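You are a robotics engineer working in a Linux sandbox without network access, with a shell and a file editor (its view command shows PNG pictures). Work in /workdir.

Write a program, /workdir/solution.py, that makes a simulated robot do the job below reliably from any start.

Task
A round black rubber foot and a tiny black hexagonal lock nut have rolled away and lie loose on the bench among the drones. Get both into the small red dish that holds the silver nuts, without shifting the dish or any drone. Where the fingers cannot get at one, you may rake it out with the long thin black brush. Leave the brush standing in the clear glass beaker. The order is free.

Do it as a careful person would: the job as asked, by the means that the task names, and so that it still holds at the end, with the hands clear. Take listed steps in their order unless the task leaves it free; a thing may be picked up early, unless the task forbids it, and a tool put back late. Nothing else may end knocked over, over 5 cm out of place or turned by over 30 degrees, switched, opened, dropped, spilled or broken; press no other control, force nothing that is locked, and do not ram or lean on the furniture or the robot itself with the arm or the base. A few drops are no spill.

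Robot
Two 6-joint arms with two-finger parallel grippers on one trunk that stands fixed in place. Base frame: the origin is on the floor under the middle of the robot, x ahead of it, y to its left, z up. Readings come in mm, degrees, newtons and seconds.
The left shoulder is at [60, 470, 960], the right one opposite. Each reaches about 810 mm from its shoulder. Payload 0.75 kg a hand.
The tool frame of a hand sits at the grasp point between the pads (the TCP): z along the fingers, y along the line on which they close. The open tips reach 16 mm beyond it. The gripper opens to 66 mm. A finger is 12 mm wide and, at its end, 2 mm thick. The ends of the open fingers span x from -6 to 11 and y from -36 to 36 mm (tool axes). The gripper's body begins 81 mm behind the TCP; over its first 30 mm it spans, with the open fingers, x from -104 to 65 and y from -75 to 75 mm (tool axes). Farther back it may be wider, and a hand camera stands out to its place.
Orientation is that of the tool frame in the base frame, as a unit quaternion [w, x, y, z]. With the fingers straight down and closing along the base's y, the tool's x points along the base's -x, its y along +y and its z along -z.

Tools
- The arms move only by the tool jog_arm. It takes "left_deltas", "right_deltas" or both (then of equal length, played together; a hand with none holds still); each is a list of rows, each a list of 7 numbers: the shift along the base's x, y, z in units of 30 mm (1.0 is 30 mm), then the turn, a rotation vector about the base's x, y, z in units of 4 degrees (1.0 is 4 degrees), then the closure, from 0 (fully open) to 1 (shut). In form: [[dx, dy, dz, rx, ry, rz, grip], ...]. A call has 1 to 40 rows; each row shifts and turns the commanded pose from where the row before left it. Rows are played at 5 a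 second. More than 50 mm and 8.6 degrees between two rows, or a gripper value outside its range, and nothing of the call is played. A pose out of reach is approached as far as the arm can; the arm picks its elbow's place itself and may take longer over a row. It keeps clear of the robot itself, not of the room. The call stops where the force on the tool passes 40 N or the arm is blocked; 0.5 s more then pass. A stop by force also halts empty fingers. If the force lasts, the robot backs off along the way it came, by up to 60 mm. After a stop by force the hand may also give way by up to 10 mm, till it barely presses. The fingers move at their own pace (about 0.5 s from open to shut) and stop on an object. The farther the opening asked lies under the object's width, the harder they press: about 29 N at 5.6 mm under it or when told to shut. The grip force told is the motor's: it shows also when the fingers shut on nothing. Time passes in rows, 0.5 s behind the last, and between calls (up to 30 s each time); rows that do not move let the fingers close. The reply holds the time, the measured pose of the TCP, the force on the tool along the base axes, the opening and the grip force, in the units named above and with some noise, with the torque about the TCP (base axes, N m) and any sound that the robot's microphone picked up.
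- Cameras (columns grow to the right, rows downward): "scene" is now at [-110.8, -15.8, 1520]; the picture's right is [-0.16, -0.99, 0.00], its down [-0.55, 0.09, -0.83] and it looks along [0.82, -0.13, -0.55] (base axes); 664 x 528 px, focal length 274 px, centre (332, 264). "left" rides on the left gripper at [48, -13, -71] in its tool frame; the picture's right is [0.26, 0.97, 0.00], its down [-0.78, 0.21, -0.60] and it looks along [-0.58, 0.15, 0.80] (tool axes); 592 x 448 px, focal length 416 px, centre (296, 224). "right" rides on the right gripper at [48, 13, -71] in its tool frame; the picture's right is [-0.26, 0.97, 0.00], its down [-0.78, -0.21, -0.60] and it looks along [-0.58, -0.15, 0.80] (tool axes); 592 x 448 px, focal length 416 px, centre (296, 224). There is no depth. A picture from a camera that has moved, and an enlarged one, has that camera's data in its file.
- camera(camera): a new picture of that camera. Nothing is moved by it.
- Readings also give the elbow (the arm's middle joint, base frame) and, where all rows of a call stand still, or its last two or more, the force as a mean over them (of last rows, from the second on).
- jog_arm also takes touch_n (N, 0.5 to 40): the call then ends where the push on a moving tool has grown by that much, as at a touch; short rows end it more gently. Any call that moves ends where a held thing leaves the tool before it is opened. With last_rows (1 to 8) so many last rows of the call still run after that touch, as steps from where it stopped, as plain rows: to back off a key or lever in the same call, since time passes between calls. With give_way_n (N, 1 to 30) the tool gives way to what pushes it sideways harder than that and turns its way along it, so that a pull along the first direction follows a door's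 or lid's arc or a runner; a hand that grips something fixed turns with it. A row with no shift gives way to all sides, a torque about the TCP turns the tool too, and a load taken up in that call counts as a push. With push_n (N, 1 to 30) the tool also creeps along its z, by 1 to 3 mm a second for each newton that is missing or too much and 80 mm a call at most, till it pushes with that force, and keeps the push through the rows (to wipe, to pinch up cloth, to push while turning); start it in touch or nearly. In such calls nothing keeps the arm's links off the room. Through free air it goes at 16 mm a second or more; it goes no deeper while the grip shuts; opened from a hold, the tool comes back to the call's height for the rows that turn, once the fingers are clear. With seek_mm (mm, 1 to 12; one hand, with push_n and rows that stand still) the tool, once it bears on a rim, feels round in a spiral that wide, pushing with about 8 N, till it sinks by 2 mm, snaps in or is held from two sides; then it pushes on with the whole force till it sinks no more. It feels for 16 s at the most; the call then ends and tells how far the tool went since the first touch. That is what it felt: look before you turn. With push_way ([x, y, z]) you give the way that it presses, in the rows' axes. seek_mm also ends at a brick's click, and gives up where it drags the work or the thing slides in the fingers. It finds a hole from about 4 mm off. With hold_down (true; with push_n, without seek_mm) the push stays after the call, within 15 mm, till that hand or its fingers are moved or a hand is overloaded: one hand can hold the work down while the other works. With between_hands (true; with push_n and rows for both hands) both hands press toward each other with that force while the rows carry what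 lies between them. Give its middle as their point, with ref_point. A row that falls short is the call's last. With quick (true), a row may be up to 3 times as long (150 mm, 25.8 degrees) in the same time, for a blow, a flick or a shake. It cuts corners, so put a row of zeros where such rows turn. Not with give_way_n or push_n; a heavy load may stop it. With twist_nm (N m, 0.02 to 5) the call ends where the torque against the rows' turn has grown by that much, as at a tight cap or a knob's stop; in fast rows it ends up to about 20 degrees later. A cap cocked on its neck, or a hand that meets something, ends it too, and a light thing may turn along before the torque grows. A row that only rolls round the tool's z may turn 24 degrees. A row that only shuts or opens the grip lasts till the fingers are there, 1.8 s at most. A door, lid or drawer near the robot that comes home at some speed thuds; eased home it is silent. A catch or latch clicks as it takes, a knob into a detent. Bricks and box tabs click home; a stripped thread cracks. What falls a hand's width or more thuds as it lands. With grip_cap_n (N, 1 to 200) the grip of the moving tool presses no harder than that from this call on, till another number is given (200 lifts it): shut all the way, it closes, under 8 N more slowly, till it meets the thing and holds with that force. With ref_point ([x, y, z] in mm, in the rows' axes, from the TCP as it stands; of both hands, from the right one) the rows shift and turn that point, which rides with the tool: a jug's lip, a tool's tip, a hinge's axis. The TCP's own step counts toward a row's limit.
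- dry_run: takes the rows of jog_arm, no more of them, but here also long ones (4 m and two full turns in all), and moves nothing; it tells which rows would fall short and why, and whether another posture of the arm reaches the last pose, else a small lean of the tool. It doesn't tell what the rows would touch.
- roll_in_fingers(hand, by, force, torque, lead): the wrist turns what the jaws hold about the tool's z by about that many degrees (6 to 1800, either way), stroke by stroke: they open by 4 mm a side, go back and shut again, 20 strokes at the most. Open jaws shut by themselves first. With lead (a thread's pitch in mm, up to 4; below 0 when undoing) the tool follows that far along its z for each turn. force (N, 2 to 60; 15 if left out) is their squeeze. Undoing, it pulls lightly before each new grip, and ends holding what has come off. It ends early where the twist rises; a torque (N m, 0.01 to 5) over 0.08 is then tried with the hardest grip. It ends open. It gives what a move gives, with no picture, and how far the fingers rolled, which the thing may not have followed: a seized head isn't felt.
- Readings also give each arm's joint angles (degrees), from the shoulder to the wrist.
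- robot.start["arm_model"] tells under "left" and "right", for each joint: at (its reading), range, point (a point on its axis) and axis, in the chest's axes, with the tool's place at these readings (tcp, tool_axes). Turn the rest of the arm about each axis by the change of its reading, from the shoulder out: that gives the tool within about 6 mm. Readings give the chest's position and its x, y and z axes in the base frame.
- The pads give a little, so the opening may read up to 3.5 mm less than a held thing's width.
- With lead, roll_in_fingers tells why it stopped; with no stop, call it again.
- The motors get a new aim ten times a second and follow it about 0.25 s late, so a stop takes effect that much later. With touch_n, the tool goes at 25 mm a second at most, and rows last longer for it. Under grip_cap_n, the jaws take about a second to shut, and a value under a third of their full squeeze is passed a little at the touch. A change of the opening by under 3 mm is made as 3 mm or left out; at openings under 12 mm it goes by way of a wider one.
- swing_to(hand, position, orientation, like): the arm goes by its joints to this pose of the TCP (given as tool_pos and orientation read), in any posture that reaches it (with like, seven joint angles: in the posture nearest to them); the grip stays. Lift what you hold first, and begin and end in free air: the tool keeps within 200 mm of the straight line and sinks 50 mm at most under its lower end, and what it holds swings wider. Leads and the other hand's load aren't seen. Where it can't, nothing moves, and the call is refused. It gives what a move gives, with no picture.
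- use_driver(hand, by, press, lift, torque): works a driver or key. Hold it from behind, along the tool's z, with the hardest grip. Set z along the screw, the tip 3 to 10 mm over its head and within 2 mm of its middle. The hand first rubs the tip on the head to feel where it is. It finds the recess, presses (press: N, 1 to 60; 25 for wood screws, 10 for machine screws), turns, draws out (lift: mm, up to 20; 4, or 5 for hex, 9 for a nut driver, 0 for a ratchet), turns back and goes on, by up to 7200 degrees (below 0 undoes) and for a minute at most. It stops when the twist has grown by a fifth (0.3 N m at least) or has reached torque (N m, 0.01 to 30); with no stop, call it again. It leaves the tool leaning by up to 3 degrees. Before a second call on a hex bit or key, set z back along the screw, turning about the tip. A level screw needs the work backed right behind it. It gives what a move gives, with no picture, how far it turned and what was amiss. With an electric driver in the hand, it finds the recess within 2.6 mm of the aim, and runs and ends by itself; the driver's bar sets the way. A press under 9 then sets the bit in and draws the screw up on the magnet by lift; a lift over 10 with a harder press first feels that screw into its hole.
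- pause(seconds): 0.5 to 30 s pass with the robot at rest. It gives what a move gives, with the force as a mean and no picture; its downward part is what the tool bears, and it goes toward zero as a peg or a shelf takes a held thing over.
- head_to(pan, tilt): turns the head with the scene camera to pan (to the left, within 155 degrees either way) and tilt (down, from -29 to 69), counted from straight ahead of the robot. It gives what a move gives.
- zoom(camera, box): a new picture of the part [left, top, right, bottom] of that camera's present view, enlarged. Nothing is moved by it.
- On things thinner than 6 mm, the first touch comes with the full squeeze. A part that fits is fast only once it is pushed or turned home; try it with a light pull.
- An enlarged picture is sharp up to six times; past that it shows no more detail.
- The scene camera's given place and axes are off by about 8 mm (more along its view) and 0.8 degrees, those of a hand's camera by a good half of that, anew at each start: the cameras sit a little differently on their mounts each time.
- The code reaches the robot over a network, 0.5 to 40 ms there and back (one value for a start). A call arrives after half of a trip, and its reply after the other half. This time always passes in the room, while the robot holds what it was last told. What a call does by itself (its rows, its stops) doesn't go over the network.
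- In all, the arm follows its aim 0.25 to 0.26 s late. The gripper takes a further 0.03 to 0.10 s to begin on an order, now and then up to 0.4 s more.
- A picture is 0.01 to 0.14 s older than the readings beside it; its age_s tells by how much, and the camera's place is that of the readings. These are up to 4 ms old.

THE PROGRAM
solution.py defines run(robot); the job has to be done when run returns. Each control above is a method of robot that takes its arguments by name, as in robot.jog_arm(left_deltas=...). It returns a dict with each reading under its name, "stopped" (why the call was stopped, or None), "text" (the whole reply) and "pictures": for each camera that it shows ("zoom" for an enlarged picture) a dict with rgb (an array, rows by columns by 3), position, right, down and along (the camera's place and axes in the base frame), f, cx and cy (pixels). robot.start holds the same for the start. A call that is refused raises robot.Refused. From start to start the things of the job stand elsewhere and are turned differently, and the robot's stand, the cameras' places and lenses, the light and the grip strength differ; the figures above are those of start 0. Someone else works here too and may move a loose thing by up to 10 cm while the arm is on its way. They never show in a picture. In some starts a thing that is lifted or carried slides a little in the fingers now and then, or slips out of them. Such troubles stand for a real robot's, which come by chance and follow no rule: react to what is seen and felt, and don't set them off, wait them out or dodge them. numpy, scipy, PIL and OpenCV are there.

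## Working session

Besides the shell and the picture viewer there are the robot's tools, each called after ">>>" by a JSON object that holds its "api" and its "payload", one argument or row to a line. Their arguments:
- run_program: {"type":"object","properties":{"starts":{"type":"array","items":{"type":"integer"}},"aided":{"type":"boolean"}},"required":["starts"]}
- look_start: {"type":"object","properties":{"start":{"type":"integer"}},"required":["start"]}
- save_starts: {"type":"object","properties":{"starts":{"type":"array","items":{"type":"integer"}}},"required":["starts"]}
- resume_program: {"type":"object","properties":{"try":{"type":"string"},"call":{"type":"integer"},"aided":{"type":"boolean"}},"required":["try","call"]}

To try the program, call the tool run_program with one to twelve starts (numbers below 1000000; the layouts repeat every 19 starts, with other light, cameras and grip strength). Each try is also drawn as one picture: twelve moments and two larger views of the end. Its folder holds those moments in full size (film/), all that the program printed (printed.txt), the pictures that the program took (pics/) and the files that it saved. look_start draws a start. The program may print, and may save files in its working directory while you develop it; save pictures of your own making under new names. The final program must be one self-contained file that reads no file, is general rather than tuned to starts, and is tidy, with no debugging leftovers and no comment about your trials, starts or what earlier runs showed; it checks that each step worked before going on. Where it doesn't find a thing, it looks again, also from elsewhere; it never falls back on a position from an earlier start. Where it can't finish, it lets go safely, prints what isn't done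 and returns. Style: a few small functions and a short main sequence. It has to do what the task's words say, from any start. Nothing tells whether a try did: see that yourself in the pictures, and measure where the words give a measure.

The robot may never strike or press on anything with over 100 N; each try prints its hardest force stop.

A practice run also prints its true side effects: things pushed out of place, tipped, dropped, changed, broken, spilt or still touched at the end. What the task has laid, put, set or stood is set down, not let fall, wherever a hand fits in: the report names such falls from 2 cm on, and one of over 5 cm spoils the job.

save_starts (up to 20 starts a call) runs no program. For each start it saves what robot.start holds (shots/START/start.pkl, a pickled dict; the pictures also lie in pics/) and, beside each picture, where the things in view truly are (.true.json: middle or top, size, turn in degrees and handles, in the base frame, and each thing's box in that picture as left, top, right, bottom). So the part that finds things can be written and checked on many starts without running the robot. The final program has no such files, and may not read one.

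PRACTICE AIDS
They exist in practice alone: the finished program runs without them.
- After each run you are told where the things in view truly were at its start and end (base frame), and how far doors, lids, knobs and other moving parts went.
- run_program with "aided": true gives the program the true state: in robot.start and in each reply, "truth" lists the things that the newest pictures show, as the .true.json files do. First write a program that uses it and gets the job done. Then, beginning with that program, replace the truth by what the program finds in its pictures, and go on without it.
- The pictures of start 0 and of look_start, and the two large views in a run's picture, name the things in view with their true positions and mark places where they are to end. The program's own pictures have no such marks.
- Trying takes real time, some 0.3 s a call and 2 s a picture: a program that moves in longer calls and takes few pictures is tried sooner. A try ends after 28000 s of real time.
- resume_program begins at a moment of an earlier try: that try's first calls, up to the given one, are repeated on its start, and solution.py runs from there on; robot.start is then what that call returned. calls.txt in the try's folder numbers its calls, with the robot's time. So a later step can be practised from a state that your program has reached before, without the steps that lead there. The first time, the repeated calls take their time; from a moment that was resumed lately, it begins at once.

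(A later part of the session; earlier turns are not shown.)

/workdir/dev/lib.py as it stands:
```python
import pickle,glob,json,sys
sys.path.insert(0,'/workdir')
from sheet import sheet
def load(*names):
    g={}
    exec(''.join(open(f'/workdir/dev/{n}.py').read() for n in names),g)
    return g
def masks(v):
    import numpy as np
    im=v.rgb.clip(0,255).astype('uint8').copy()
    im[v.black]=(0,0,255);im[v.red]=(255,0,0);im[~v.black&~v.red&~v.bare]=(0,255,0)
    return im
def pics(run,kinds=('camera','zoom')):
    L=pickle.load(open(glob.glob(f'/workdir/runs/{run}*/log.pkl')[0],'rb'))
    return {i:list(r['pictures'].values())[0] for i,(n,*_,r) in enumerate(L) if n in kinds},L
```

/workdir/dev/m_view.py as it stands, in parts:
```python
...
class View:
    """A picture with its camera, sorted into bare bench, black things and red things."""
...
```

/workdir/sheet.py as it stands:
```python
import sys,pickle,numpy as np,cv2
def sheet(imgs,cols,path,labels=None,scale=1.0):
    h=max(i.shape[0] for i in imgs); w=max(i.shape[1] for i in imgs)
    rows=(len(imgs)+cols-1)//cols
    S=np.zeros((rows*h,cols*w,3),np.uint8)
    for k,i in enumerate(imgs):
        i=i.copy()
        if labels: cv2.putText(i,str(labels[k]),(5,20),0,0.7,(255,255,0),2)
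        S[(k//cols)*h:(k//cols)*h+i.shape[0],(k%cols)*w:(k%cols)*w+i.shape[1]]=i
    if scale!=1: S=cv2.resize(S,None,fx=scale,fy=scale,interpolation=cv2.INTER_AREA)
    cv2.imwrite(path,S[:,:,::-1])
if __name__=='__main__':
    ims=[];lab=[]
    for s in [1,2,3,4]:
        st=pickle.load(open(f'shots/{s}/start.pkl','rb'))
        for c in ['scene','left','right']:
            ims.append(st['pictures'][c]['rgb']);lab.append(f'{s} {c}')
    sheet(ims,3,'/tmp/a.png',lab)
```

>>> {"api": "run_program", "payload": {
  "starts": [0,1,3,4,5,6,7,8,9,10],
  "aided": true
}}

```text
start 0: the program ran to its end; ended at 11 s after 12 calls; force stops 0; side effects: none; picture: runs/007_start0/film.png
truly, at the start (base frame, mm): rubber foot middle [480.0, -165.0, 911.0], turned -97.0 degrees; nut dish middle [513.0, -24.0, 911.0], turned 171.0 degrees; lock nut middle [410.0, -263.0, 904.0], turned -70.0 degrees; flux brush middle [397.0, 102.0, 906.0], turned -90.0 degrees; lab beaker middle [582.0, 111.0, 947.0], turned -136.0 degrees; propeller nut middle [441.0, -225.0, 938.0], turned -90.0 degrees; long-range drone motor middle [441.0, -225.0, 920.0], turned to 0.0 degrees (shut 0.0, open 360.0); spare nut middle [487.0, -34.0, 906.0], turned -154.0 degrees; spare nut middle [494.0, -9.0, 906.0], turned 177.0 degrees; spare nut middle [510.0, -41.0, 906.0], turned -140.0 degrees; spare nut middle [518.0, -6.0, 906.0], turned -166.0 degrees; spare nut middle [533.0, -43.0, 906.0], turned -174.0 degrees; spare nut middle [544.0, -12.0, 906.0], turned -170.0 degrees; screw-on propeller middle [373.0, -475.0, 1000.0], turned -90.0 degrees; cargo drone motor middle [379.0, -486.0, 987.0], turned to -0.0 degrees (shut 0.0, open 360.0); long-range drone middle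 [535.0, -355.0, 945.0], turned -94.0 degrees
truly, at the end (base frame, mm): rubber foot middle [480.0, -165.0, 911.0], turned -97.0 degrees; nut dish middle [513.0, -24.0, 911.0], turned 171.0 degrees; flux brush middle [397.0, 102.0, 906.0], turned -90.0 degrees; lab beaker middle [582.0, 111.0, 947.0], turned -136.0 degrees; cargo drone tracking ball middle [412.0, -559.0, 1109.0], turned 178.0 degrees; cargo drone tracking ball middle [411.0, -543.0, 1076.0], turned 178.0 degrees; screw-on propeller middle [373.0, -475.0, 1000.0], turned -90.0 degrees; cargo drone motor middle [379.0, -486.0, 987.0], turned to -0.0 degrees (shut 0.0, open 360.0); propeller nut middle [412.0, -468.0, 938.0], turned -90.0 degrees; long-range drone motor middle [412.0, -468.0, 920.0], turned to 0.0 degrees (shut 0.0, open 360.0); cargo drone middle [489.0, -628.0, 1000.0], turned 178.0 degrees; propeller nut middle [441.0, -225.0, 938.0], turned -90.0 degrees; screw-on propeller middle [585.0, -482.0, 1000.0], turned -90.0 degrees; cargo drone motor middle [591.0, -493.0, 987.0], turned to -0.0 degrees (shut 0.0, open 360.0); long-range drone motor middle [441.0, -225.0, 920.0], turned to 0.0 degrees (shut 0.0, open 360.0); long-range drone middle [535.0, -355.0, 945.0], turned -94.0 degrees
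truly, parts that move: long-range drone motor turns from 0 (shut) to 360 (open) degrees: 0 at the start, 0 to 0 on the way, 0 at the end; cargo drone motor turns from 0 (shut) to 360 (open) degrees: -0 at the start, -0 to -0 on the way, -0 at the end; cargo drone motor turns from 0 (shut) to 360 (open) degrees: -0 at the start, -0 to -0 on the way, -0 at the end; long-range drone motor turns from 0 (shut) to 360 (open) degrees: 0 at the start, 0 to 0 on the way, 0 at the end; cargo drone motor turns from 0 (shut) to 360 (open) degrees: -0 at the start, -0 to -0 on the way, -0 at the end; long-range drone motor turns from 0 (shut) to 360 (open) degrees: 0 at the start, 0 to 0 on the way, 0 at the end

start 1: the program ran to its end; ended at 10 s after 12 calls; force stops 0; side effects: none; picture: runs/007_start1/film.png
truly, at the start (base frame, mm): rubber foot middle [453.0, -201.0, 911.0], turned 180.0 degrees; nut dish middle [494.0, -38.0, 911.0], turned -73.0 degrees; lock nut middle [410.0, -313.0, 904.0], turned -70.0 degrees; flux brush middle [397.0, 52.0, 906.0], turned -90.0 degrees; lab beaker middle [624.0, 220.0, 947.0], turned 159.0 degrees; propeller nut middle [441.0, -275.0, 938.0], turned -90.0 degrees; long-range drone motor middle [441.0, -275.0, 920.0], turned to 0.0 degrees (shut 0.0, open 360.0); propeller middle [582.0, -241.0, 904.0], turned 157.0 degrees; screw-on propeller middle [373.0, -525.0, 1000.0], turned -90.0 degrees; long-range drone middle [535.0, -405.0, 945.0], turned -94.0 degrees; cargo drone motor middle [379.0, -536.0, 987.0], turned to -0.0 degrees (shut 0.0, open 360.0); propeller nut middle [640.0, -286.0, 938.0], turned -90.0 degrees; calibration key middle [655.0, 563.0, 945.0], slid to -0.0 (shut 0.0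, open 2.0); long-range drone motor middle [640.0, -286.0, 920.0], turned to 0.0 degrees (shut 0.0, open 360.0); long-range drone motor middle [412.0, -518.0, 920.0], turned to 0.0 degrees (shut 0.0, open 360.0)
truly, at the end (base frame, mm): rubber foot middle [453.0, -201.0, 911.0], turned 180.0 degrees; nut dish middle [494.0, -38.0, 911.0], turned -73.0 degrees; lock nut middle [410.0, -313.0, 904.0], turned -70.0 degrees; flux brush middle [397.0, 52.0, 906.0], turned -90.0 degrees; lab beaker middle [624.0, 220.0, 947.0], turned 159.0 degrees; cargo drone tracking ball middle [412.0, -609.0, 1109.0], turned 178.0 degrees; screw-on propeller middle [373.0, -525.0, 1000.0], turned -90.0 degrees; cargo drone motor middle [379.0, -536.0, 987.0], turned to -0.0 degrees (shut 0.0, open 360.0); propeller nut middle [412.0, -518.0, 938.0], turned -90.0 degrees; long-range drone motor middle [412.0, -518.0, 920.0], turned to 0.0 degrees (shut 0.0, open 360.0); propeller nut middle [441.0, -275.0, 938.0], turned -90.0 degrees; long-range drone motor middle [441.0, -275.0, 920.0], turned to 0.0 degrees (shut 0.0, open 360.0); long-range drone middle [535.0, -405.0, 945.0], turned -94.0 degrees; screw-on propeller middle [585.0, -532.0, 1000.0], turned -90.0 degrees; cargo drone middle [489.0, -678.0, 1000.0], turned 178.0 degrees; cargo drone motor middle [591.0, -543.0, 987.0], turned to -0.0 degrees (shut 0.0, open 360.0)
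truly, parts that move: long-range drone motor turns from 0 (shut) to 360 (open) degrees: 0 at the start, 0 to 0 on the way, 0 at the end; cargo drone motor turns from 0 (shut) to 360 (open) degrees: -0 at the start, -0 to -0 on the way, -0 at the end; calibration key slides from 0 (shut) to 2 (open) mm: -0 at the start, -0 to -0 on the way, -0 at the end; long-range drone motor turns from 0 (shut) to 360 (open) degrees: 0 at the start, 0 to 0 on the way, 0 at the end; long-range drone motor turns from 0 (shut) to 360 (open) degrees: 0 at the start, 0 to 0 on the way, 0 at the end; long-range drone motor turns from 0 (shut) to 360 (open) degrees: 0 at the start, 0 to 0 on the way, 0 at the end; cargo drone motor turns from 0 (shut) to 360 (open) degrees: -0 at the start, -0 to -0 on the way, -0 at the end; cargo drone motor turns from 0 (shut) to 360 (open) degrees: -0 at the start, -0 to -0 on the way, -0 at the end

start 3: the program ran to its end; ended at 9 s after 12 calls; force stops 0; side effects: none; picture: runs/007_start3/film.png
truly, at the start (base frame, mm): rubber foot middle [320.0, 4.0, 911.0], turned 52.0 degrees; nut dish middle [449.0, 69.0, 911.0], turned -46.0 degrees; flux brush middle [347.0, 152.0, 906.0], turned -90.0 degrees; lab beaker middle [434.0, 396.0, 947.0], turned -10.0 degrees; cargo drone tracking ball middle [362.0, -509.0, 1109.0], turned 178.0 degrees; cargo drone tracking ball middle [361.0, -493.0, 1076.0], turned 178.0 degrees; screw-on propeller middle [323.0, -425.0, 1000.0], turned -90.0 degrees; cargo drone motor middle [329.0, -436.0, 987.0], turned to -0.0 degrees (shut 0.0, open 360.0); propeller nut middle [362.0, -418.0, 938.0], turned -90.0 degrees; cargo drone middle [439.0, -578.0, 1000.0], turned 178.0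 degrees; long-range drone motor middle [362.0, -418.0, 920.0], turned to 0.0 degrees (shut 0.0, open 360.0); screw-on propeller middle [535.0, -432.0, 1000.0], turned -90.0 degrees; screw-on propeller middle [310.0, -720.0, 1000.0], turned -90.0 degrees; cargo drone motor middle [541.0, -443.0, 987.0], turned to -0.0 degrees (shut 0.0, open 360.0); cargo drone tracking ball middle [567.0, -536.0, 1000.0], turned 178.0 degrees; spare nut middle [445.0, 96.0, 906.0], turned -30.0 degrees
truly, at the end (base frame, mm): rubber foot middle [320.0, 4.0, 911.0], turned 52.0 degrees; nut dish middle [449.0, 69.0, 911.0], turned -46.0 degrees; flux brush middle [347.0, 152.0, 906.0], turned -90.0 degrees; lab beaker middle [434.0, 396.0, 947.0], turned -10.0 degrees; cargo drone tracking ball middle [362.0, -509.0, 1109.0], turned 178.0 degrees; cargo drone tracking ball middle [361.0, -493.0, 1076.0], turned 178.0 degrees; screw-on propeller middle [323.0, -425.0, 1000.0], turned -90.0 degrees; cargo drone motor middle [329.0, -436.0, 987.0], turned to -0.0 degrees (shut 0.0, open 360.0); long-range drone motor middle [362.0, -418.0, 920.0], turned to 0.0 degrees (shut 0.0, open 360.0); cargo drone middle [439.0, -578.0, 1000.0], turned 178.0 degrees; screw-on propeller middle [535.0, -432.0, 1000.0], turned -90.0 degrees; screw-on propeller middle [310.0, -720.0, 1000.0], turned -90.0 degrees; cargo drone motor middle [541.0, -443.0, 987.0], turned to -0.0 degrees (shut 0.0, open 360.0); cargo drone motor middle [320.0, -713.0, 987.0], turned to -0.0 degrees (shut 0.0, open 360.0); cargo drone tracking ball middle [567.0, -536.0, 1000.0], turned 178.0 degrees; long-range drone middle [485.0, -305.0, 945.0], turned -94.0 degrees
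truly, parts that move: cargo drone motor turns from 0 (shut) to 360 (open) degrees: -0 at the start, -0 to -0 on the way, -0 at the end; long-range drone motor turns from 0 (shut) to 360 (open) degrees: 0 at the start, 0 to 0 on the way, 0 at the end; cargo drone motor turns from 0 (shut) to 360 (open) degrees: -0 at the start, -0 to -0 on the way, -0 at the end; cargo drone motor turns from 0 (shut) to 360 (open) degrees: -0 at the start, -0 to -0 on the way, -0 at the end

start 4: the program ran to its end; ended at 9 s after 12 calls; force stops 0; side effects: none; picture: runs/007_start4/film.png
truly, at the start (base frame, mm): rubber foot middle [360.0, -198.0, 911.0], turned -88.0 degrees; nut dish middle [449.0, -89.0, 911.0], turned -87.0 degrees; lock nut middle [360.0, -313.0, 904.0], turned -70.0 degrees; flux brush middle [347.0, 52.0, 906.0], turned -90.0 degrees; lab beaker middle [544.0, 247.0, 947.0], turned 72.0 degrees; propeller nut middle [391.0, -275.0, 938.0], turned -90.0 degrees; long-range drone motor middle [391.0, -275.0, 920.0], turned to 0.0 degrees (shut 0.0, open 360.0); spare nut middle [438.0, -111.0, 906.0], turned -80.0 degrees; spare nut middle [464.0, -112.0, 906.0], turned -51.0 degrees; spare nut middle [466.0, -89.0, 906.0], turned -38.0 degrees; propeller middle [532.0, -241.0, 904.0], turned 157.0 degrees; long-range drone middle [485.0, -405.0, 945.0], turned -94.0 degrees; propeller nut middle [590.0, -286.0, 938.0], turned -90.0 degrees; screw-on propeller middle [323.0, -525.0, 1000.0], turned -90.0 degrees; calibration key middle [605.0, 563.0, 945.0], slid to -0.0 (shut 0.0, open 2.0); cargo drone motor middle [329.0, -536.0, 987.0], turned to -0.0 degrees (shut 0.0, open 360.0)
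truly, at the end (base frame, mm): rubber foot middle [360.0, -198.0, 911.0], turned -88.0 degrees; nut dish middle [449.0, -89.0, 911.0], turned -87.0 degrees; flux brush middle [347.0, 52.0, 906.0], turned -90.0 degrees; lab beaker middle [544.0, 247.0, 947.0], turned 72.0 degrees; cargo drone tracking ball middle [362.0, -609.0, 1109.0], turned 178.0 degrees; cargo drone tracking ball middle [361.0, -593.0, 1076.0], turned 178.0 degrees; screw-on propeller middle [323.0, -525.0, 1000.0], turned -90.0 degrees; cargo drone motor middle [329.0, -536.0, 987.0], turned to -0.0 degrees (shut 0.0, open 360.0); propeller nut middle [362.0, -518.0, 938.0], turned -90.0 degrees; long-range drone motor middle [362.0, -518.0, 920.0], turned to 0.0 degrees (shut 0.0, open 360.0); propeller nut middle [391.0, -275.0, 938.0], turned -90.0 degrees; long-range drone motor middle [391.0, -275.0, 920.0], turned to 0.0 degrees (shut 0.0, open 360.0); screw-on propeller middle [535.0, -532.0, 1000.0], turned -90.0 degrees; long-range drone middle [485.0, -405.0, 945.0], turned -94.0 degrees; cargo drone motor middle [541.0, -543.0, 987.0], turned to -0.0 degrees (shut 0.0, open 360.0); cargo drone middle [439.0, -678.0, 1000.0], turned 178.0 degrees
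truly, parts that move: long-range drone motor turns from 0 (shut) to 360 (open) degrees: 0 at the start, 0 to 0 on the way, 0 at the end; calibration key slides from 0 (shut) to 2 (open) mm: -0 at the start, -0 to -0 on the way, -0 at the end; cargo drone motor turns from 0 (shut) to 360 (open) degrees: -0 at the start, -0 to -0 on the way, -0 at the end; long-range drone motor turns from 0 (shut) to 360 (open) degrees: 0 at the start, 0 to 0 on the way, 0 at the end; long-range drone motor turns from 0 (shut) to 360 (open) degrees: 0 at the start, 0 to 0 on the way, 0 at the end; cargo drone motor turns from 0 (shut) to 360 (open) degrees: -0 at the start, -0 to -0 on the way, -0 at the end; long-range drone motor turns from 0 (shut) to 360 (open) degrees: 0 at the start, 0 to 0 on the way, 0 at the end; cargo drone motor turns from 0 (shut) to 360 (open) degrees: -0 at the start, -0 to -0 on the way, -0 at the end

start 5: the program ran to its end; ended at 11 s after 12 calls; force stops 0; side effects: none; picture: runs/007_start5/film.png
truly, at the start (base frame, mm): rubber foot middle [383.0, -51.0, 911.0], turned -35.0 degrees; nut dish middle [494.0, 27.0, 911.0], turned -55.0 degrees; lock nut middle [410.0, -213.0, 904.0], turned -70.0 degrees; flux brush middle [397.0, 152.0, 906.0], turned -90.0 degrees; lab beaker middle [604.0, 274.0, 947.0], turned 91.0 degrees; propeller nut middle [441.0, -175.0, 938.0], turned -90.0 degrees; long-range drone motor middle [441.0, -175.0, 920.0], turned to 0.0 degrees (shut 0.0, open 360.0); spare nut middle [496.0, 3.0, 906.0], turned -48.0 degrees; screw-on propeller middle [373.0, -425.0, 1000.0], turned -90.0 degrees; cargo drone motor middle [379.0, -436.0, 987.0], turned to -0.0 degrees (shut 0.0, open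 360.0); spare nut middle [519.0, 15.0, 906.0], turned -19.0 degrees; long-range drone middle [534.0, -305.0, 945.0], turned -94.0 degrees; long-range drone motor middle [411.0, -418.0, 920.0], turned to 0.0 degrees (shut 0.0, open 360.0); propeller middle [581.0, -141.0, 904.0], turned 157.0 degrees; scout drone motor middle [728.0, 213.0, 1059.0], turned to -0.0 degrees (shut 0.0, open 360.0)
truly, at the end (base frame, mm): rubber foot middle [383.0, -51.0, 911.0], turned -35.0 degrees; nut dish middle [494.0, 27.0, 911.0], turned -55.0 degrees; flux brush middle [397.0, 152.0, 906.0], turned -90.0 degrees; lab beaker middle [604.0, 274.0, 947.0], turned 91.0 degrees; cargo drone tracking ball middle [411.0, -509.0, 1109.0], turned 178.0 degrees; cargo drone tracking ball middle [411.0, -493.0, 1076.0], turned 178.0 degrees; screw-on propeller middle [373.0, -425.0, 1000.0], turned -90.0 degrees; cargo drone motor middle [379.0, -436.0, 987.0], turned to -0.0 degrees (shut 0.0, open 360.0); propeller nut middle [411.0, -418.0, 938.0], turned -90.0 degrees; long-range drone motor middle [411.0, -418.0, 920.0], turned to 0.0 degrees (shut 0.0, open 360.0); cargo drone middle [489.0, -578.0, 1000.0], turned 178.0 degrees; screw-on propeller middle [360.0, -720.0, 1000.0], turned -90.0 degrees; cargo drone motor middle [370.0, -713.0, 987.0], turned to -0.0 degrees (shut 0.0, open 360.0); screw-on propeller middle [585.0, -432.0, 1000.0], turned -90.0 degrees; cargo drone motor middle [591.0, -443.0, 987.0], turned to -0.0 degrees (shut 0.0, open 360.0); long-range drone middle [534.0, -305.0, 945.0], turned -94.0 degrees
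truly, parts that move: long-range drone motor turns from 0 (shut) to 360 (open) degrees: 0 at the start, 0 to 0 on the way, 0 at the end; cargo drone motor turns from 0 (shut) to 360 (open) degrees: -0 at the start, -0 to -0 on the way, -0 at the end; long-range drone motor turns from 0 (shut) to 360 (open) degrees: 0 at the start, 0 to 0 on the way, 0 at the end; scout drone motor turns from 0 (shut) to 360 (open) degrees: -0 at the start, -0 to -0 on the way, -0 at the end; cargo drone motor turns from 0 (shut) to 360 (open) degrees: -0 at the start, -0 to -0 on the way, -0 at the end; cargo drone motor turns from 0 (shut) to 360 (open) degrees: -0 at the start, -0 to -0 on the way, -0 at the end; long-range drone motor turns from 0 (shut) to 360 (open) degrees: 0 at the start, 0 to 0 on the way, 0 at the end; cargo drone motor turns from 0 (shut) to 360 (open) degrees: -0 at the start, -0 to -0 on the way, -0 at the end

start 6: the program ran to its end; ended at 10 s after 12 calls; force stops 0; side effects: none; picture: runs/007_start6/film.png
truly, at the start (base frame, mm): rubber foot middle [481.0, -56.0, 911.0], turned 44.0 degrees; nut dish middle [436.0, 61.0, 911.0], turned 11.0 degrees; flux brush middle [347.0, 102.0, 906.0], turned -90.0 degrees; lab beaker middle [517.0, 209.0, 947.0], turned 94.0 degrees; cargo drone tracking ball middle [362.0, -559.0, 1109.0], turned 178.0 degrees; cargo drone tracking ball middle [361.0, -543.0, 1076.0], turned 178.0 degrees; screw-on propeller middle [323.0, -475.0, 1000.0], turned -90.0 degrees; cargo drone motor middle [329.0, -486.0, 987.0], turned to -0.0 degrees (shut 0.0, open 360.0); propeller nut middle [362.0, -468.0, 938.0], turned -90.0 degrees; long-range drone motor middle [362.0, -468.0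, 920.0], turned to 0.0 degrees (shut 0.0, open 360.0); cargo drone middle [439.0, -628.0, 1000.0], turned 178.0 degrees; screw-on propeller middle [535.0, -482.0, 1000.0], turned -90.0 degrees; cargo drone motor middle [541.0, -493.0, 987.0], turned to -0.0 degrees (shut 0.0, open 360.0); spare nut middle [411.0, 72.0, 906.0], turned 26.0 degrees; long-range drone middle [485.0, -355.0, 945.0], turned -94.0 degrees; spare nut middle [411.0, 39.0, 906.0], turned 30.0 degrees
truly, at the end (base frame, mm): rubber foot middle [481.0, -56.0, 911.0], turned 44.0 degrees; nut dish middle [436.0, 61.0, 911.0], turned 11.0 degrees; flux brush middle [347.0, 102.0, 906.0], turned -90.0 degrees; lab beaker middle [517.0, 209.0, 947.0], turned 94.0 degrees; cargo drone tracking ball middle [362.0, -559.0, 1109.0], turned 178.0 degrees; cargo drone tracking ball middle [361.0, -543.0, 1076.0], turned 178.0 degrees; screw-on propeller middle [323.0, -475.0, 1000.0], turned -90.0 degrees; cargo drone motor middle [329.0, -486.0, 987.0], turned to -0.0 degrees (shut 0.0, open 360.0); long-range drone motor middle [362.0, -468.0, 920.0], turned to 0.0 degrees (shut 0.0, open 360.0); cargo drone middle [439.0, -628.0, 1000.0], turned 178.0 degrees; screw-on propeller middle [535.0, -482.0, 1000.0], turned -90.0 degrees; cargo drone motor middle [541.0, -493.0, 987.0], turned to -0.0 degrees (shut 0.0, open 360.0); long-range drone middle [485.0, -355.0, 945.0], turned -94.0 degrees; long-range drone motor middle [391.0, -225.0, 920.0], turned to 0.0 degrees (shut 0.0, open 360.0); screw-on propeller middle [310.0, -770.0, 1000.0], turned -90.0 degrees; cargo drone tracking ball middle [567.0, -586.0, 1000.0], turned 178.0 degrees
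truly, parts that move: cargo drone motor turns from 0 (shut) to 360 (open) degrees: -0 at the start, -0 to -0 on the way, -0 at the end; long-range drone motor turns from 0 (shut) to 360 (open) degrees: 0 at the start, 0 to 0 on the way, 0 at the end; cargo drone motor turns from 0 (shut) to 360 (open) degrees: -0 at the start, -0 to -0 on the way, -0 at the end; cargo drone motor turns from 0 (shut) to 360 (open) degrees: -0 at the start, -0 to -0 on the way, -0 at the end; long-range drone motor turns from 0 (shut) to 360 (open) degrees: 0 at the start, 0 to 0 on the way, 0 at the end; long-range drone motor turns from 0 (shut) to 360 (open) degrees: 0 at the start, 0 to 0 on the way, 0 at the end

start 7: the program ran to its end; ended at 11 s after 12 calls; force stops 0; side effects: none; picture: runs/007_start7/film.png
truly, at the start (base frame, mm): rubber foot middle [377.0, -143.0, 911.0], turned 45.0 degrees; nut dish middle [516.0, -59.0, 911.0], turned 107.0 degrees; flux brush middle [397.0, 52.0, 906.0], turned -90.0 degrees; lab beaker middle [606.0, 271.0, 947.0], turned 144.0 degrees; propeller nut middle [441.0, -275.0, 938.0], turned -90.0 degrees; long-range drone motor middle [441.0, -275.0, 920.0], turned to 0.0 degrees (shut 0.0, open 360.0); spare nut middle [499.0, -63.0, 906.0], turned 156.0 degrees; spare nut middle [508.0, -85.0, 906.0], turned 122.0 degrees; spare nut middle [496.0, -40.0, 906.0], turned 142.0 degrees; spare nut middle [522.0, -35.0, 906.0], turned 113.0 degrees; spare nut middle [534.0, -55.0, 906.0], turned 130.0 degrees; spare nut middle [540.0, -81.0, 906.0], turned 126.0 degrees; propeller middle [582.0, -241.0, 904.0], turned 157.0 degrees
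truly, at the end (base frame, mm): rubber foot middle [377.0, -143.0, 911.0], turned 45.0 degrees; nut dish middle [516.0, -59.0, 911.0], turned 107.0 degrees; lock nut middle [410.0, -313.0, 904.0], turned -70.0 degrees; flux brush middle [397.0, 52.0, 906.0], turned -90.0 degrees; lab beaker middle [606.0, 271.0, 947.0], turned 144.0 degrees; cargo drone tracking ball middle [412.0, -609.0, 1109.0], turned 178.0 degrees; cargo drone tracking ball middle [411.0, -593.0, 1076.0], turned 178.0 degrees; screw-on propeller middle [373.0, -525.0, 1000.0], turned -90.0 degrees; cargo drone motor middle [379.0, -536.0, 987.0], turned to -0.0 degrees (shut 0.0, open 360.0); propeller nut middle [412.0, -518.0, 938.0], turned -90.0 degrees; long-range drone motor middle [412.0, -518.0, 920.0], turned to 0.0 degrees (shut 0.0, open 360.0); propeller nut middle [441.0, -275.0, 938.0], turned -90.0 degrees; long-range drone motor middle [441.0, -275.0, 920.0], turned to 0.0 degrees (shut 0.0, open 360.0); long-range drone middle [535.0, -405.0, 945.0], turned -94.0 degrees; screw-on propeller middle [585.0, -532.0, 1000.0], turned -90.0 degrees; cargo drone middle [489.0, -678.0, 1000.0], turned 178.0 degrees
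truly, parts that move: long-range drone motor turns from 0 (shut) to 360 (open) degrees: 0 at the start, 0 to 0 on the way, 0 at the end; cargo drone motor turns from 0 (shut) to 360 (open) degrees: -0 at the start, -0 to -0 on the way, -0 at the end; long-range drone motor turns from 0 (shut) to 360 (open) degrees: 0 at the start, 0 to 0 on the way, 0 at the end; long-range drone motor turns from 0 (shut) to 360 (open) degrees: 0 at the start, 0 to 0 on the way, 0 at the end; cargo drone motor turns from 0 (shut) to 360 (open) degrees: -0 at the start, -0 to -0 on the way, -0 at the end; cargo drone motor turns from 0 (shut) to 360 (open) degrees: -0 at the start, -0 to -0 on the way, -0 at the end

start 8: the program ran to its end; ended at 11 s after 12 calls; force stops 0; side effects: none; picture: runs/007_start8/film.png
truly, at the start (base frame, mm): rubber foot middle [462.0, -156.0, 911.0], turned -162.0 degrees; nut dish middle [506.0, -3.0, 911.0], turned 67.0 degrees; lock nut middle [410.0, -263.0, 904.0], turned -70.0 degrees; flux brush middle [397.0, 102.0, 906.0], turned -90.0 degrees; lab beaker middle [480.0, 129.0, 947.0], turned 84.0 degrees; propeller nut middle [441.0, -225.0, 938.0], turned -90.0 degrees; long-range drone motor middle [441.0, -225.0, 920.0], turned to 0.0 degrees (shut 0.0, open 360.0); spare nut middle [503.0, 25.0, 906.0], turned 102.0 degrees; spare nut middle [526.0, 12.0, 906.0], turned 73.0 degrees; spare nut middle [510.0, -36.0, 906.0], turned 86.0 degrees; screw-on propeller middle [373.0, -475.0, 1000.0], turned -90.0 degrees; cargo drone motor middle [379.0, -486.0, 987.0], turned to -0.0 degrees (shut 0.0, open 360.0); long-range drone middle [535.0, -355.0, 945.0], turned -94.0 degrees; long-range drone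 motor middle [412.0, -468.0, 920.0], turned to 0.0 degrees (shut 0.0, open 360.0); propeller middle [582.0, -191.0, 904.0], turned 157.0 degrees
truly, at the end (base frame, mm): rubber foot middle [462.0, -156.0, 911.0], turned -162.0 degrees; nut dish middle [506.0, -3.0, 911.0], turned 67.0 degrees; lock nut middle [410.0, -263.0, 904.0], turned -70.0 degrees; flux brush middle [397.0, 102.0, 906.0], turned -90.0 degrees; lab beaker middle [480.0, 129.0, 947.0], turned 84.0 degrees; cargo drone tracking ball middle [412.0, -559.0, 1109.0], turned 178.0 degrees; cargo drone tracking ball middle [411.0, -543.0, 1076.0], turned 178.0 degrees; screw-on propeller middle [373.0, -475.0, 1000.0], turned -90.0 degrees; cargo drone motor middle [379.0, -486.0, 987.0], turned to -0.0 degrees (shut 0.0, open 360.0); propeller nut middle [412.0, -468.0, 938.0], turned -90.0 degrees; long-range drone motor middle [412.0, -468.0, 920.0], turned to 0.0 degrees (shut 0.0, open 360.0); cargo drone middle [489.0, -628.0, 1000.0], turned 178.0 degrees; propeller nut middle [441.0, -225.0, 938.0], turned -90.0 degrees; screw-on propeller middle [585.0, -482.0, 1000.0], turned -90.0 degrees; long-range drone motor middle [441.0, -225.0, 920.0], turned to 0.0 degrees (shut 0.0, open 360.0); cargo drone motor middle [591.0, -493.0, 987.0], turned to -0.0 degrees (shut 0.0, open 360.0)
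truly, parts that move: long-range drone motor turns from 0 (shut) to 360 (open) degrees: 0 at the start, 0 to 0 on the way, 0 at the end; cargo drone motor turns from 0 (shut) to 360 (open) degrees: -0 at the start, -0 to -0 on the way, -0 at the end; long-range drone motor turns from 0 (shut) to 360 (open) degrees: 0 at the start, 0 to 0 on the way, 0 at the end; long-range drone motor turns from 0 (shut) to 360 (open) degrees: 0 at the start, 0 to 0 on the way, 0 at the end; cargo drone motor turns from 0 (shut) to 360 (open) degrees: -0 at the start, -0 to -0 on the way, -0 at the end; cargo drone motor turns from 0 (shut) to 360 (open) degrees: -0 at the start, -0 to -0 on the way, -0 at the end; cargo drone motor turns from 0 (shut) to 360 (open) degrees: -0 at the start, -0 to -0 on the way, -0 at the end

start 9: the program ran to its end; ended at 10 s after 12 calls; force stops 0; side effects: none; picture: runs/007_start9/film.png
truly, at the start (base frame, mm): rubber foot middle [402.0, -163.0, 911.0], turned -112.0 degrees; nut dish middle [505.0, 6.0, 911.0], turned -29.0 degrees; lock nut middle [410.0, -263.0, 904.0], turned -70.0 degrees; flux brush middle [397.0, 102.0, 906.0], turned -90.0 degrees; lab beaker middle [578.0, 279.0, 947.0], turned -65.0 degrees; propeller nut middle [441.0, -225.0, 938.0], turned -90.0 degrees; long-range drone motor middle [441.0, -225.0, 920.0], turned to 0.0 degrees (shut 0.0, open 360.0); spare nut middle [517.0, -15.0, 906.0], turned -23.0 degrees; screw-on propeller middle [373.0, -475.0, 1000.0], turned -90.0 degrees; cargo drone motor middle [379.0, -486.0, 987.0], turned to -0.0 degrees (shut 0.0, open 360.0); long-range drone middle [535.0, -355.0, 945.0], turned -94.0 degrees; propeller middle [582.0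, -191.0, 904.0], turned 157.0 degrees; calibration key middle [655.0, 613.0, 945.0], slid to -0.0 (shut 0.0, open 2.0); long-range drone motor middle [412.0, -468.0, 920.0], turned to 0.0 degrees (shut 0.0, open 360.0)
truly, at the end (base frame, mm): rubber foot middle [402.0, -163.0, 911.0], turned -112.0 degrees; nut dish middle [505.0, 6.0, 911.0], turned -29.0 degrees; lock nut middle [410.0, -263.0, 904.0], turned -70.0 degrees; flux brush middle [397.0, 102.0, 906.0], turned -90.0 degrees; lab beaker middle [578.0, 279.0, 947.0], turned -65.0 degrees; cargo drone tracking ball middle [412.0, -559.0, 1109.0], turned 178.0 degrees; cargo drone tracking ball middle [411.0, -543.0, 1076.0], turned 178.0 degrees; screw-on propeller middle [373.0, -475.0, 1000.0], turned -90.0 degrees; cargo drone motor middle [379.0, -486.0, 987.0], turned to -0.0 degrees (shut 0.0, open 360.0); propeller nut middle [412.0, -468.0, 938.0], turned -90.0 degrees; long-range drone motor middle [412.0, -468.0, 920.0], turned to 0.0 degrees (shut 0.0, open 360.0); cargo drone middle [489.0, -628.0, 1000.0], turned 178.0 degrees; propeller nut middle [441.0, -225.0, 938.0], turned -90.0 degrees; screw-on propeller middle [585.0, -482.0, 1000.0], turned -90.0 degrees; cargo drone motor middle [591.0, -493.0, 987.0], turned to -0.0 degrees (shut 0.0, open 360.0); long-range drone motor middle [441.0, -225.0, 920.0], turned to 0.0 degrees (shut 0.0, open 360.0)
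truly, parts that move: long-range drone motor turns from 0 (shut) to 360 (open) degrees: 0 at the start, 0 to 0 on the way, 0 at the end; cargo drone motor turns from 0 (shut) to 360 (open) degrees: -0 at the start, -0 to -0 on the way, -0 at the end; calibration key slides from 0 (shut) to 2 (open) mm: -0 at the start, -0 to -0 on the way, -0 at the end; long-range drone motor turns from 0 (shut) to 360 (open) degrees: 0 at the start, 0 to 0 on the way, 0 at the end; long-range drone motor turns from 0 (shut) to 360 (open) degrees: 0 at the start, 0 to 0 on the way, 0 at the end; cargo drone motor turns from 0 (shut) to 360 (open) degrees: -0 at the start, -0 to -0 on the way, -0 at the end; cargo drone motor turns from 0 (shut) to 360 (open) degrees: -0 at the start, -0 to -0 on the way, -0 at the end; cargo drone motor turns from 0 (shut) to 360 (open) degrees: -0 at the start, -0 to -0 on the way, -0 at the end

start 10: the program ran to its end; ended at 9 s after 12 calls; force stops 0; side effects: none; picture: runs/007_start10/film.png
truly, at the start (base frame, mm): rubber foot middle [411.0, -87.0, 911.0], turned -20.0 degrees; nut dish middle [519.0, -6.0, 911.0], turned 76.0 degrees; lock nut middle [410.0, -263.0, 904.0], turned -70.0 degrees; flux brush middle [397.0, 102.0, 906.0], turned -90.0 degrees; lab beaker middle [549.0, 254.0, 947.0], turned 16.0 degrees; propeller nut middle [441.0, -225.0, 938.0], turned -90.0 degrees; long-range drone motor middle [441.0, -225.0, 920.0], turned to 0.0 degrees (shut 0.0, open 360.0); spare nut middle [499.0, -24.0, 906.0], turned 91.0 degrees; spare nut middle [528.0, -38.0, 906.0], turned 95.0 degrees; screw-on propeller middle [373.0, -475.0, 1000.0], turned -90.0 degrees; propeller middle [582.0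, -191.0, 904.0], turned 157.0 degrees; cargo drone motor middle [379.0, -486.0, 987.0], turned to -0.0 degrees (shut 0.0, open 360.0); long-range drone middle [535.0, -355.0, 945.0], turned -94.0 degrees; calibration key middle [655.0, 613.0, 945.0], slid to -0.0 (shut 0.0, open 2.0)
truly, at the end (base frame, mm): rubber foot middle [411.0, -87.0, 911.0], turned -20.0 degrees; nut dish middle [519.0, -6.0, 911.0], turned 76.0 degrees; lock nut middle [410.0, -263.0, 904.0], turned -70.0 degrees; flux brush middle [397.0, 102.0, 906.0], turned -90.0 degrees; lab beaker middle [549.0, 254.0, 947.0], turned 16.0 degrees; cargo drone tracking ball middle [412.0, -559.0, 1109.0], turned 178.0 degrees; cargo drone tracking ball middle [411.0, -543.0, 1076.0], turned 178.0 degrees; screw-on propeller middle [373.0, -475.0, 1000.0], turned -90.0 degrees; cargo drone motor middle [379.0, -486.0, 987.0], turned to -0.0 degrees (shut 0.0, open 360.0); propeller nut middle [412.0, -468.0, 938.0], turned -90.0 degrees; long-range drone motor middle [412.0, -468.0, 920.0], turned to 0.0 degrees (shut 0.0, open 360.0); cargo drone middle [489.0, -628.0, 1000.0], turned 178.0 degrees; propeller nut middle [441.0, -225.0, 938.0], turned -90.0 degrees; screw-on propeller middle [585.0, -482.0, 1000.0], turned -90.0 degrees; cargo drone motor middle [591.0, -493.0, 987.0], turned to -0.0 degrees (shut 0.0, open 360.0); long-range drone motor middle [441.0, -225.0, 920.0], turned to 0.0 degrees (shut 0.0, open 360.0)
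truly, parts that move: long-range drone motor turns from 0 (shut) to 360 (open) degrees: 0 at the start, 0 to 0 on the way, 0 at the end; cargo drone motor turns from 0 (shut) to 360 (open) degrees: -0 at the start, -0 to -0 on the way, -0 at the end; calibration key slides from 0 (shut) to 2 (open) mm: -0 at the start, -0 to -0 on the way, -0 at the end; long-range drone motor turns from 0 (shut) to 360 (open) degrees: 0 at the start, 0 to 0 on the way, 0 at the end; long-range drone motor turns from 0 (shut) to 360 (open) degrees: 0 at the start, 0 to 0 on the way, 0 at the end; cargo drone motor turns from 0 (shut) to 360 (open) degrees: -0 at the start, -0 to -0 on the way, -0 at the end; cargo drone motor turns from 0 (shut) to 360 (open) degrees: -0 at the start, -0 to -0 on the way, -0 at the end
```

```bash
cd /workdir; cat > /tmp/v1.py <<'E'
import sys;sys.path.insert(0,'dev')
from lib import *
ims=[];lab=[]
for s in (0,3,8):
    P,L=pics(f'007_start{s}/')
    for k in sorted(P)[1:4][::-1]:
        ims.append(P[k]['rgb']);lab.append(f"{s} f={P[k]['f']:.0f}")
sheet(ims,3,'/tmp/a.png',lab,1)
E
sed -i "s#/workdir/runs/{run}\*/log.pkl#/workdir/runs/{run}*log.pkl' if run.endswith('/') else f'/workdir/runs/{run}*/log.pkl#" dev/lib.py; python /tmp/v1.py
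```

```text
(no output)
```

View /tmp/a.png

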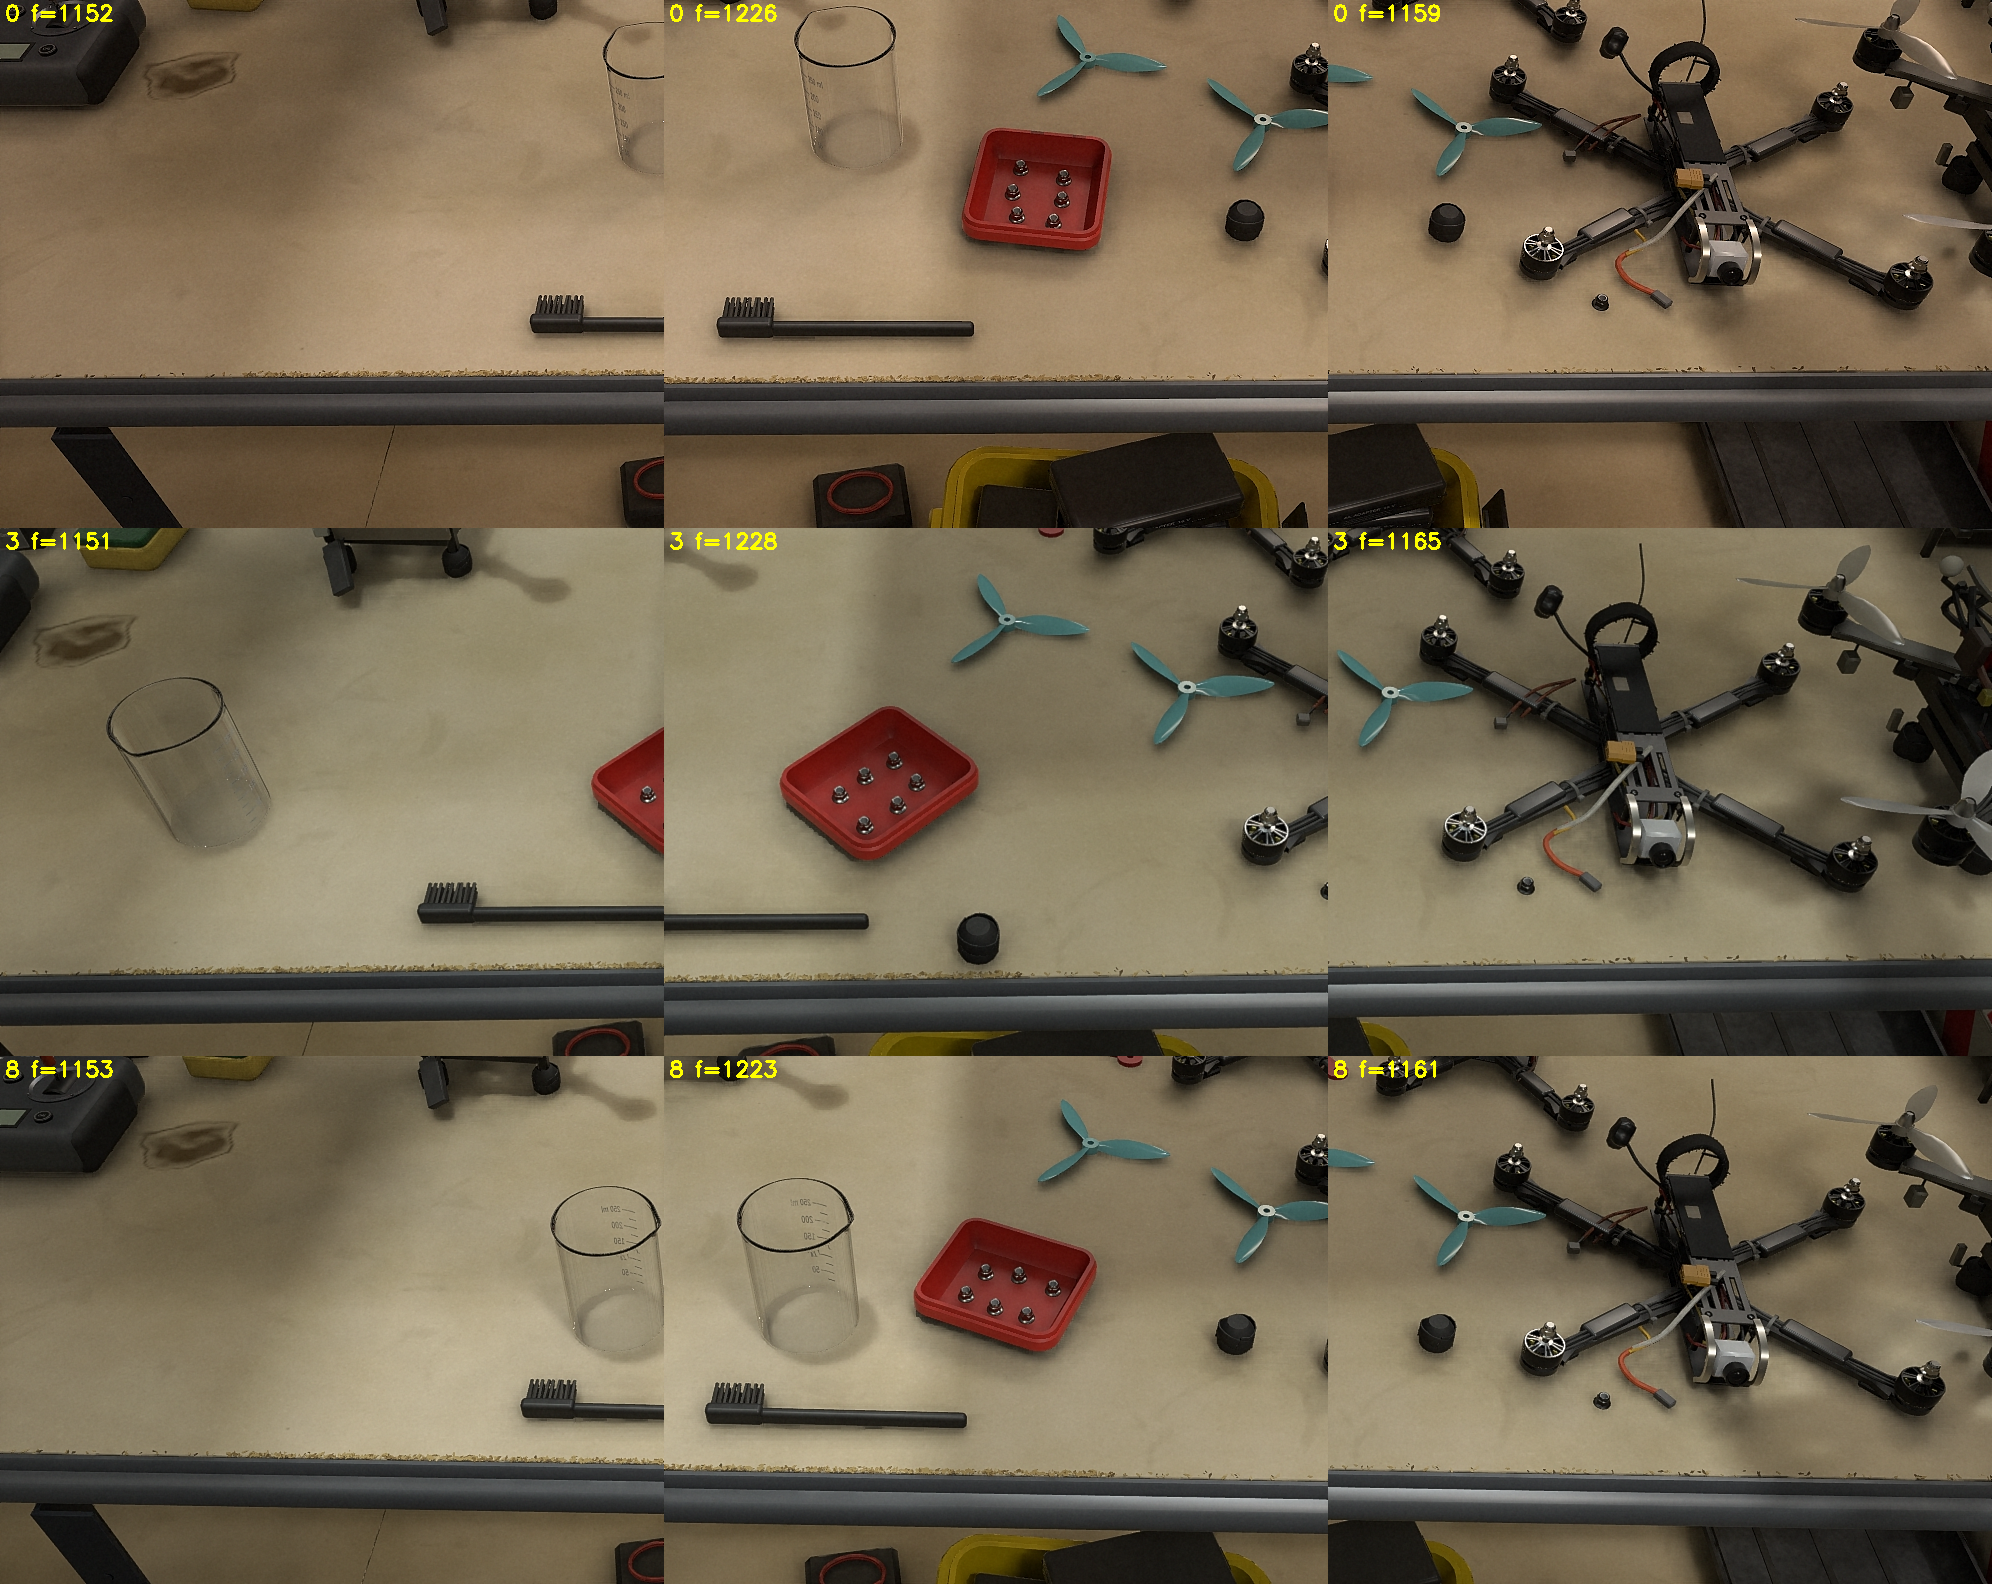

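```bash
cd /workdir; cat > dev/mos.py <<'E'
import sys;sys.path.insert(0,'/workdir/dev')
from lib import *
import numpy as np,cv2
def mosaic(s):
    P,L=pics(f'007_start{s}/');ks=sorted(P)
    f=1050.;t=[P[k] for k in ks[1:4]]
    cx=max(f/p['f']*p['cx'] for p in t);cy=min(f/p['f']*p['cy'] for p in t)
    W=int(cx+max(f/p['f']*(664-p['cx']) for p in t));H=int(cy+min(f/p['f']*(528-p['cy']) for p in t))
    C=np.zeros((H,W,3),np.uint8)
    for p in t:
        k=f/p['f'];M=np.array([[k,0,cx-k*p['cx']+(k-1)/2],[0,k,cy-k*p['cy']+(k-1)/2]])
        w=cv2.warpAffine(p['rgb'],M,(W,H),borderMode=cv2.BORDER_REPLICATE);m=cv2.warpAffine(np.ones((528,664),np.uint8),M,(W,H),flags=cv2.INTER_NEAREST)
        C[m>0]=w[m>0]
    T={}
    for e in L:
        for q in (e[2] or {}).get('truth') or []: T[q['name']]=q
    return dict(t[0],rgb=C,f=f,cx=cx,cy=cy),T,P[ks[4]],L
S=(0,1,3,4,5,6,7,8,9,10)
if __name__=='__main__':
    globals().update(load('m_arm','m_view'))
    ims=[]
    for s in (1,5,7,9):
        p,T,_,_=mosaic(s);ims+=[p['rgb'],masks(View(p))]
    sheet(ims,2,'/tmp/a.png',None,0.68)
E
python dev/mos.py
```

```text
(no output)
```

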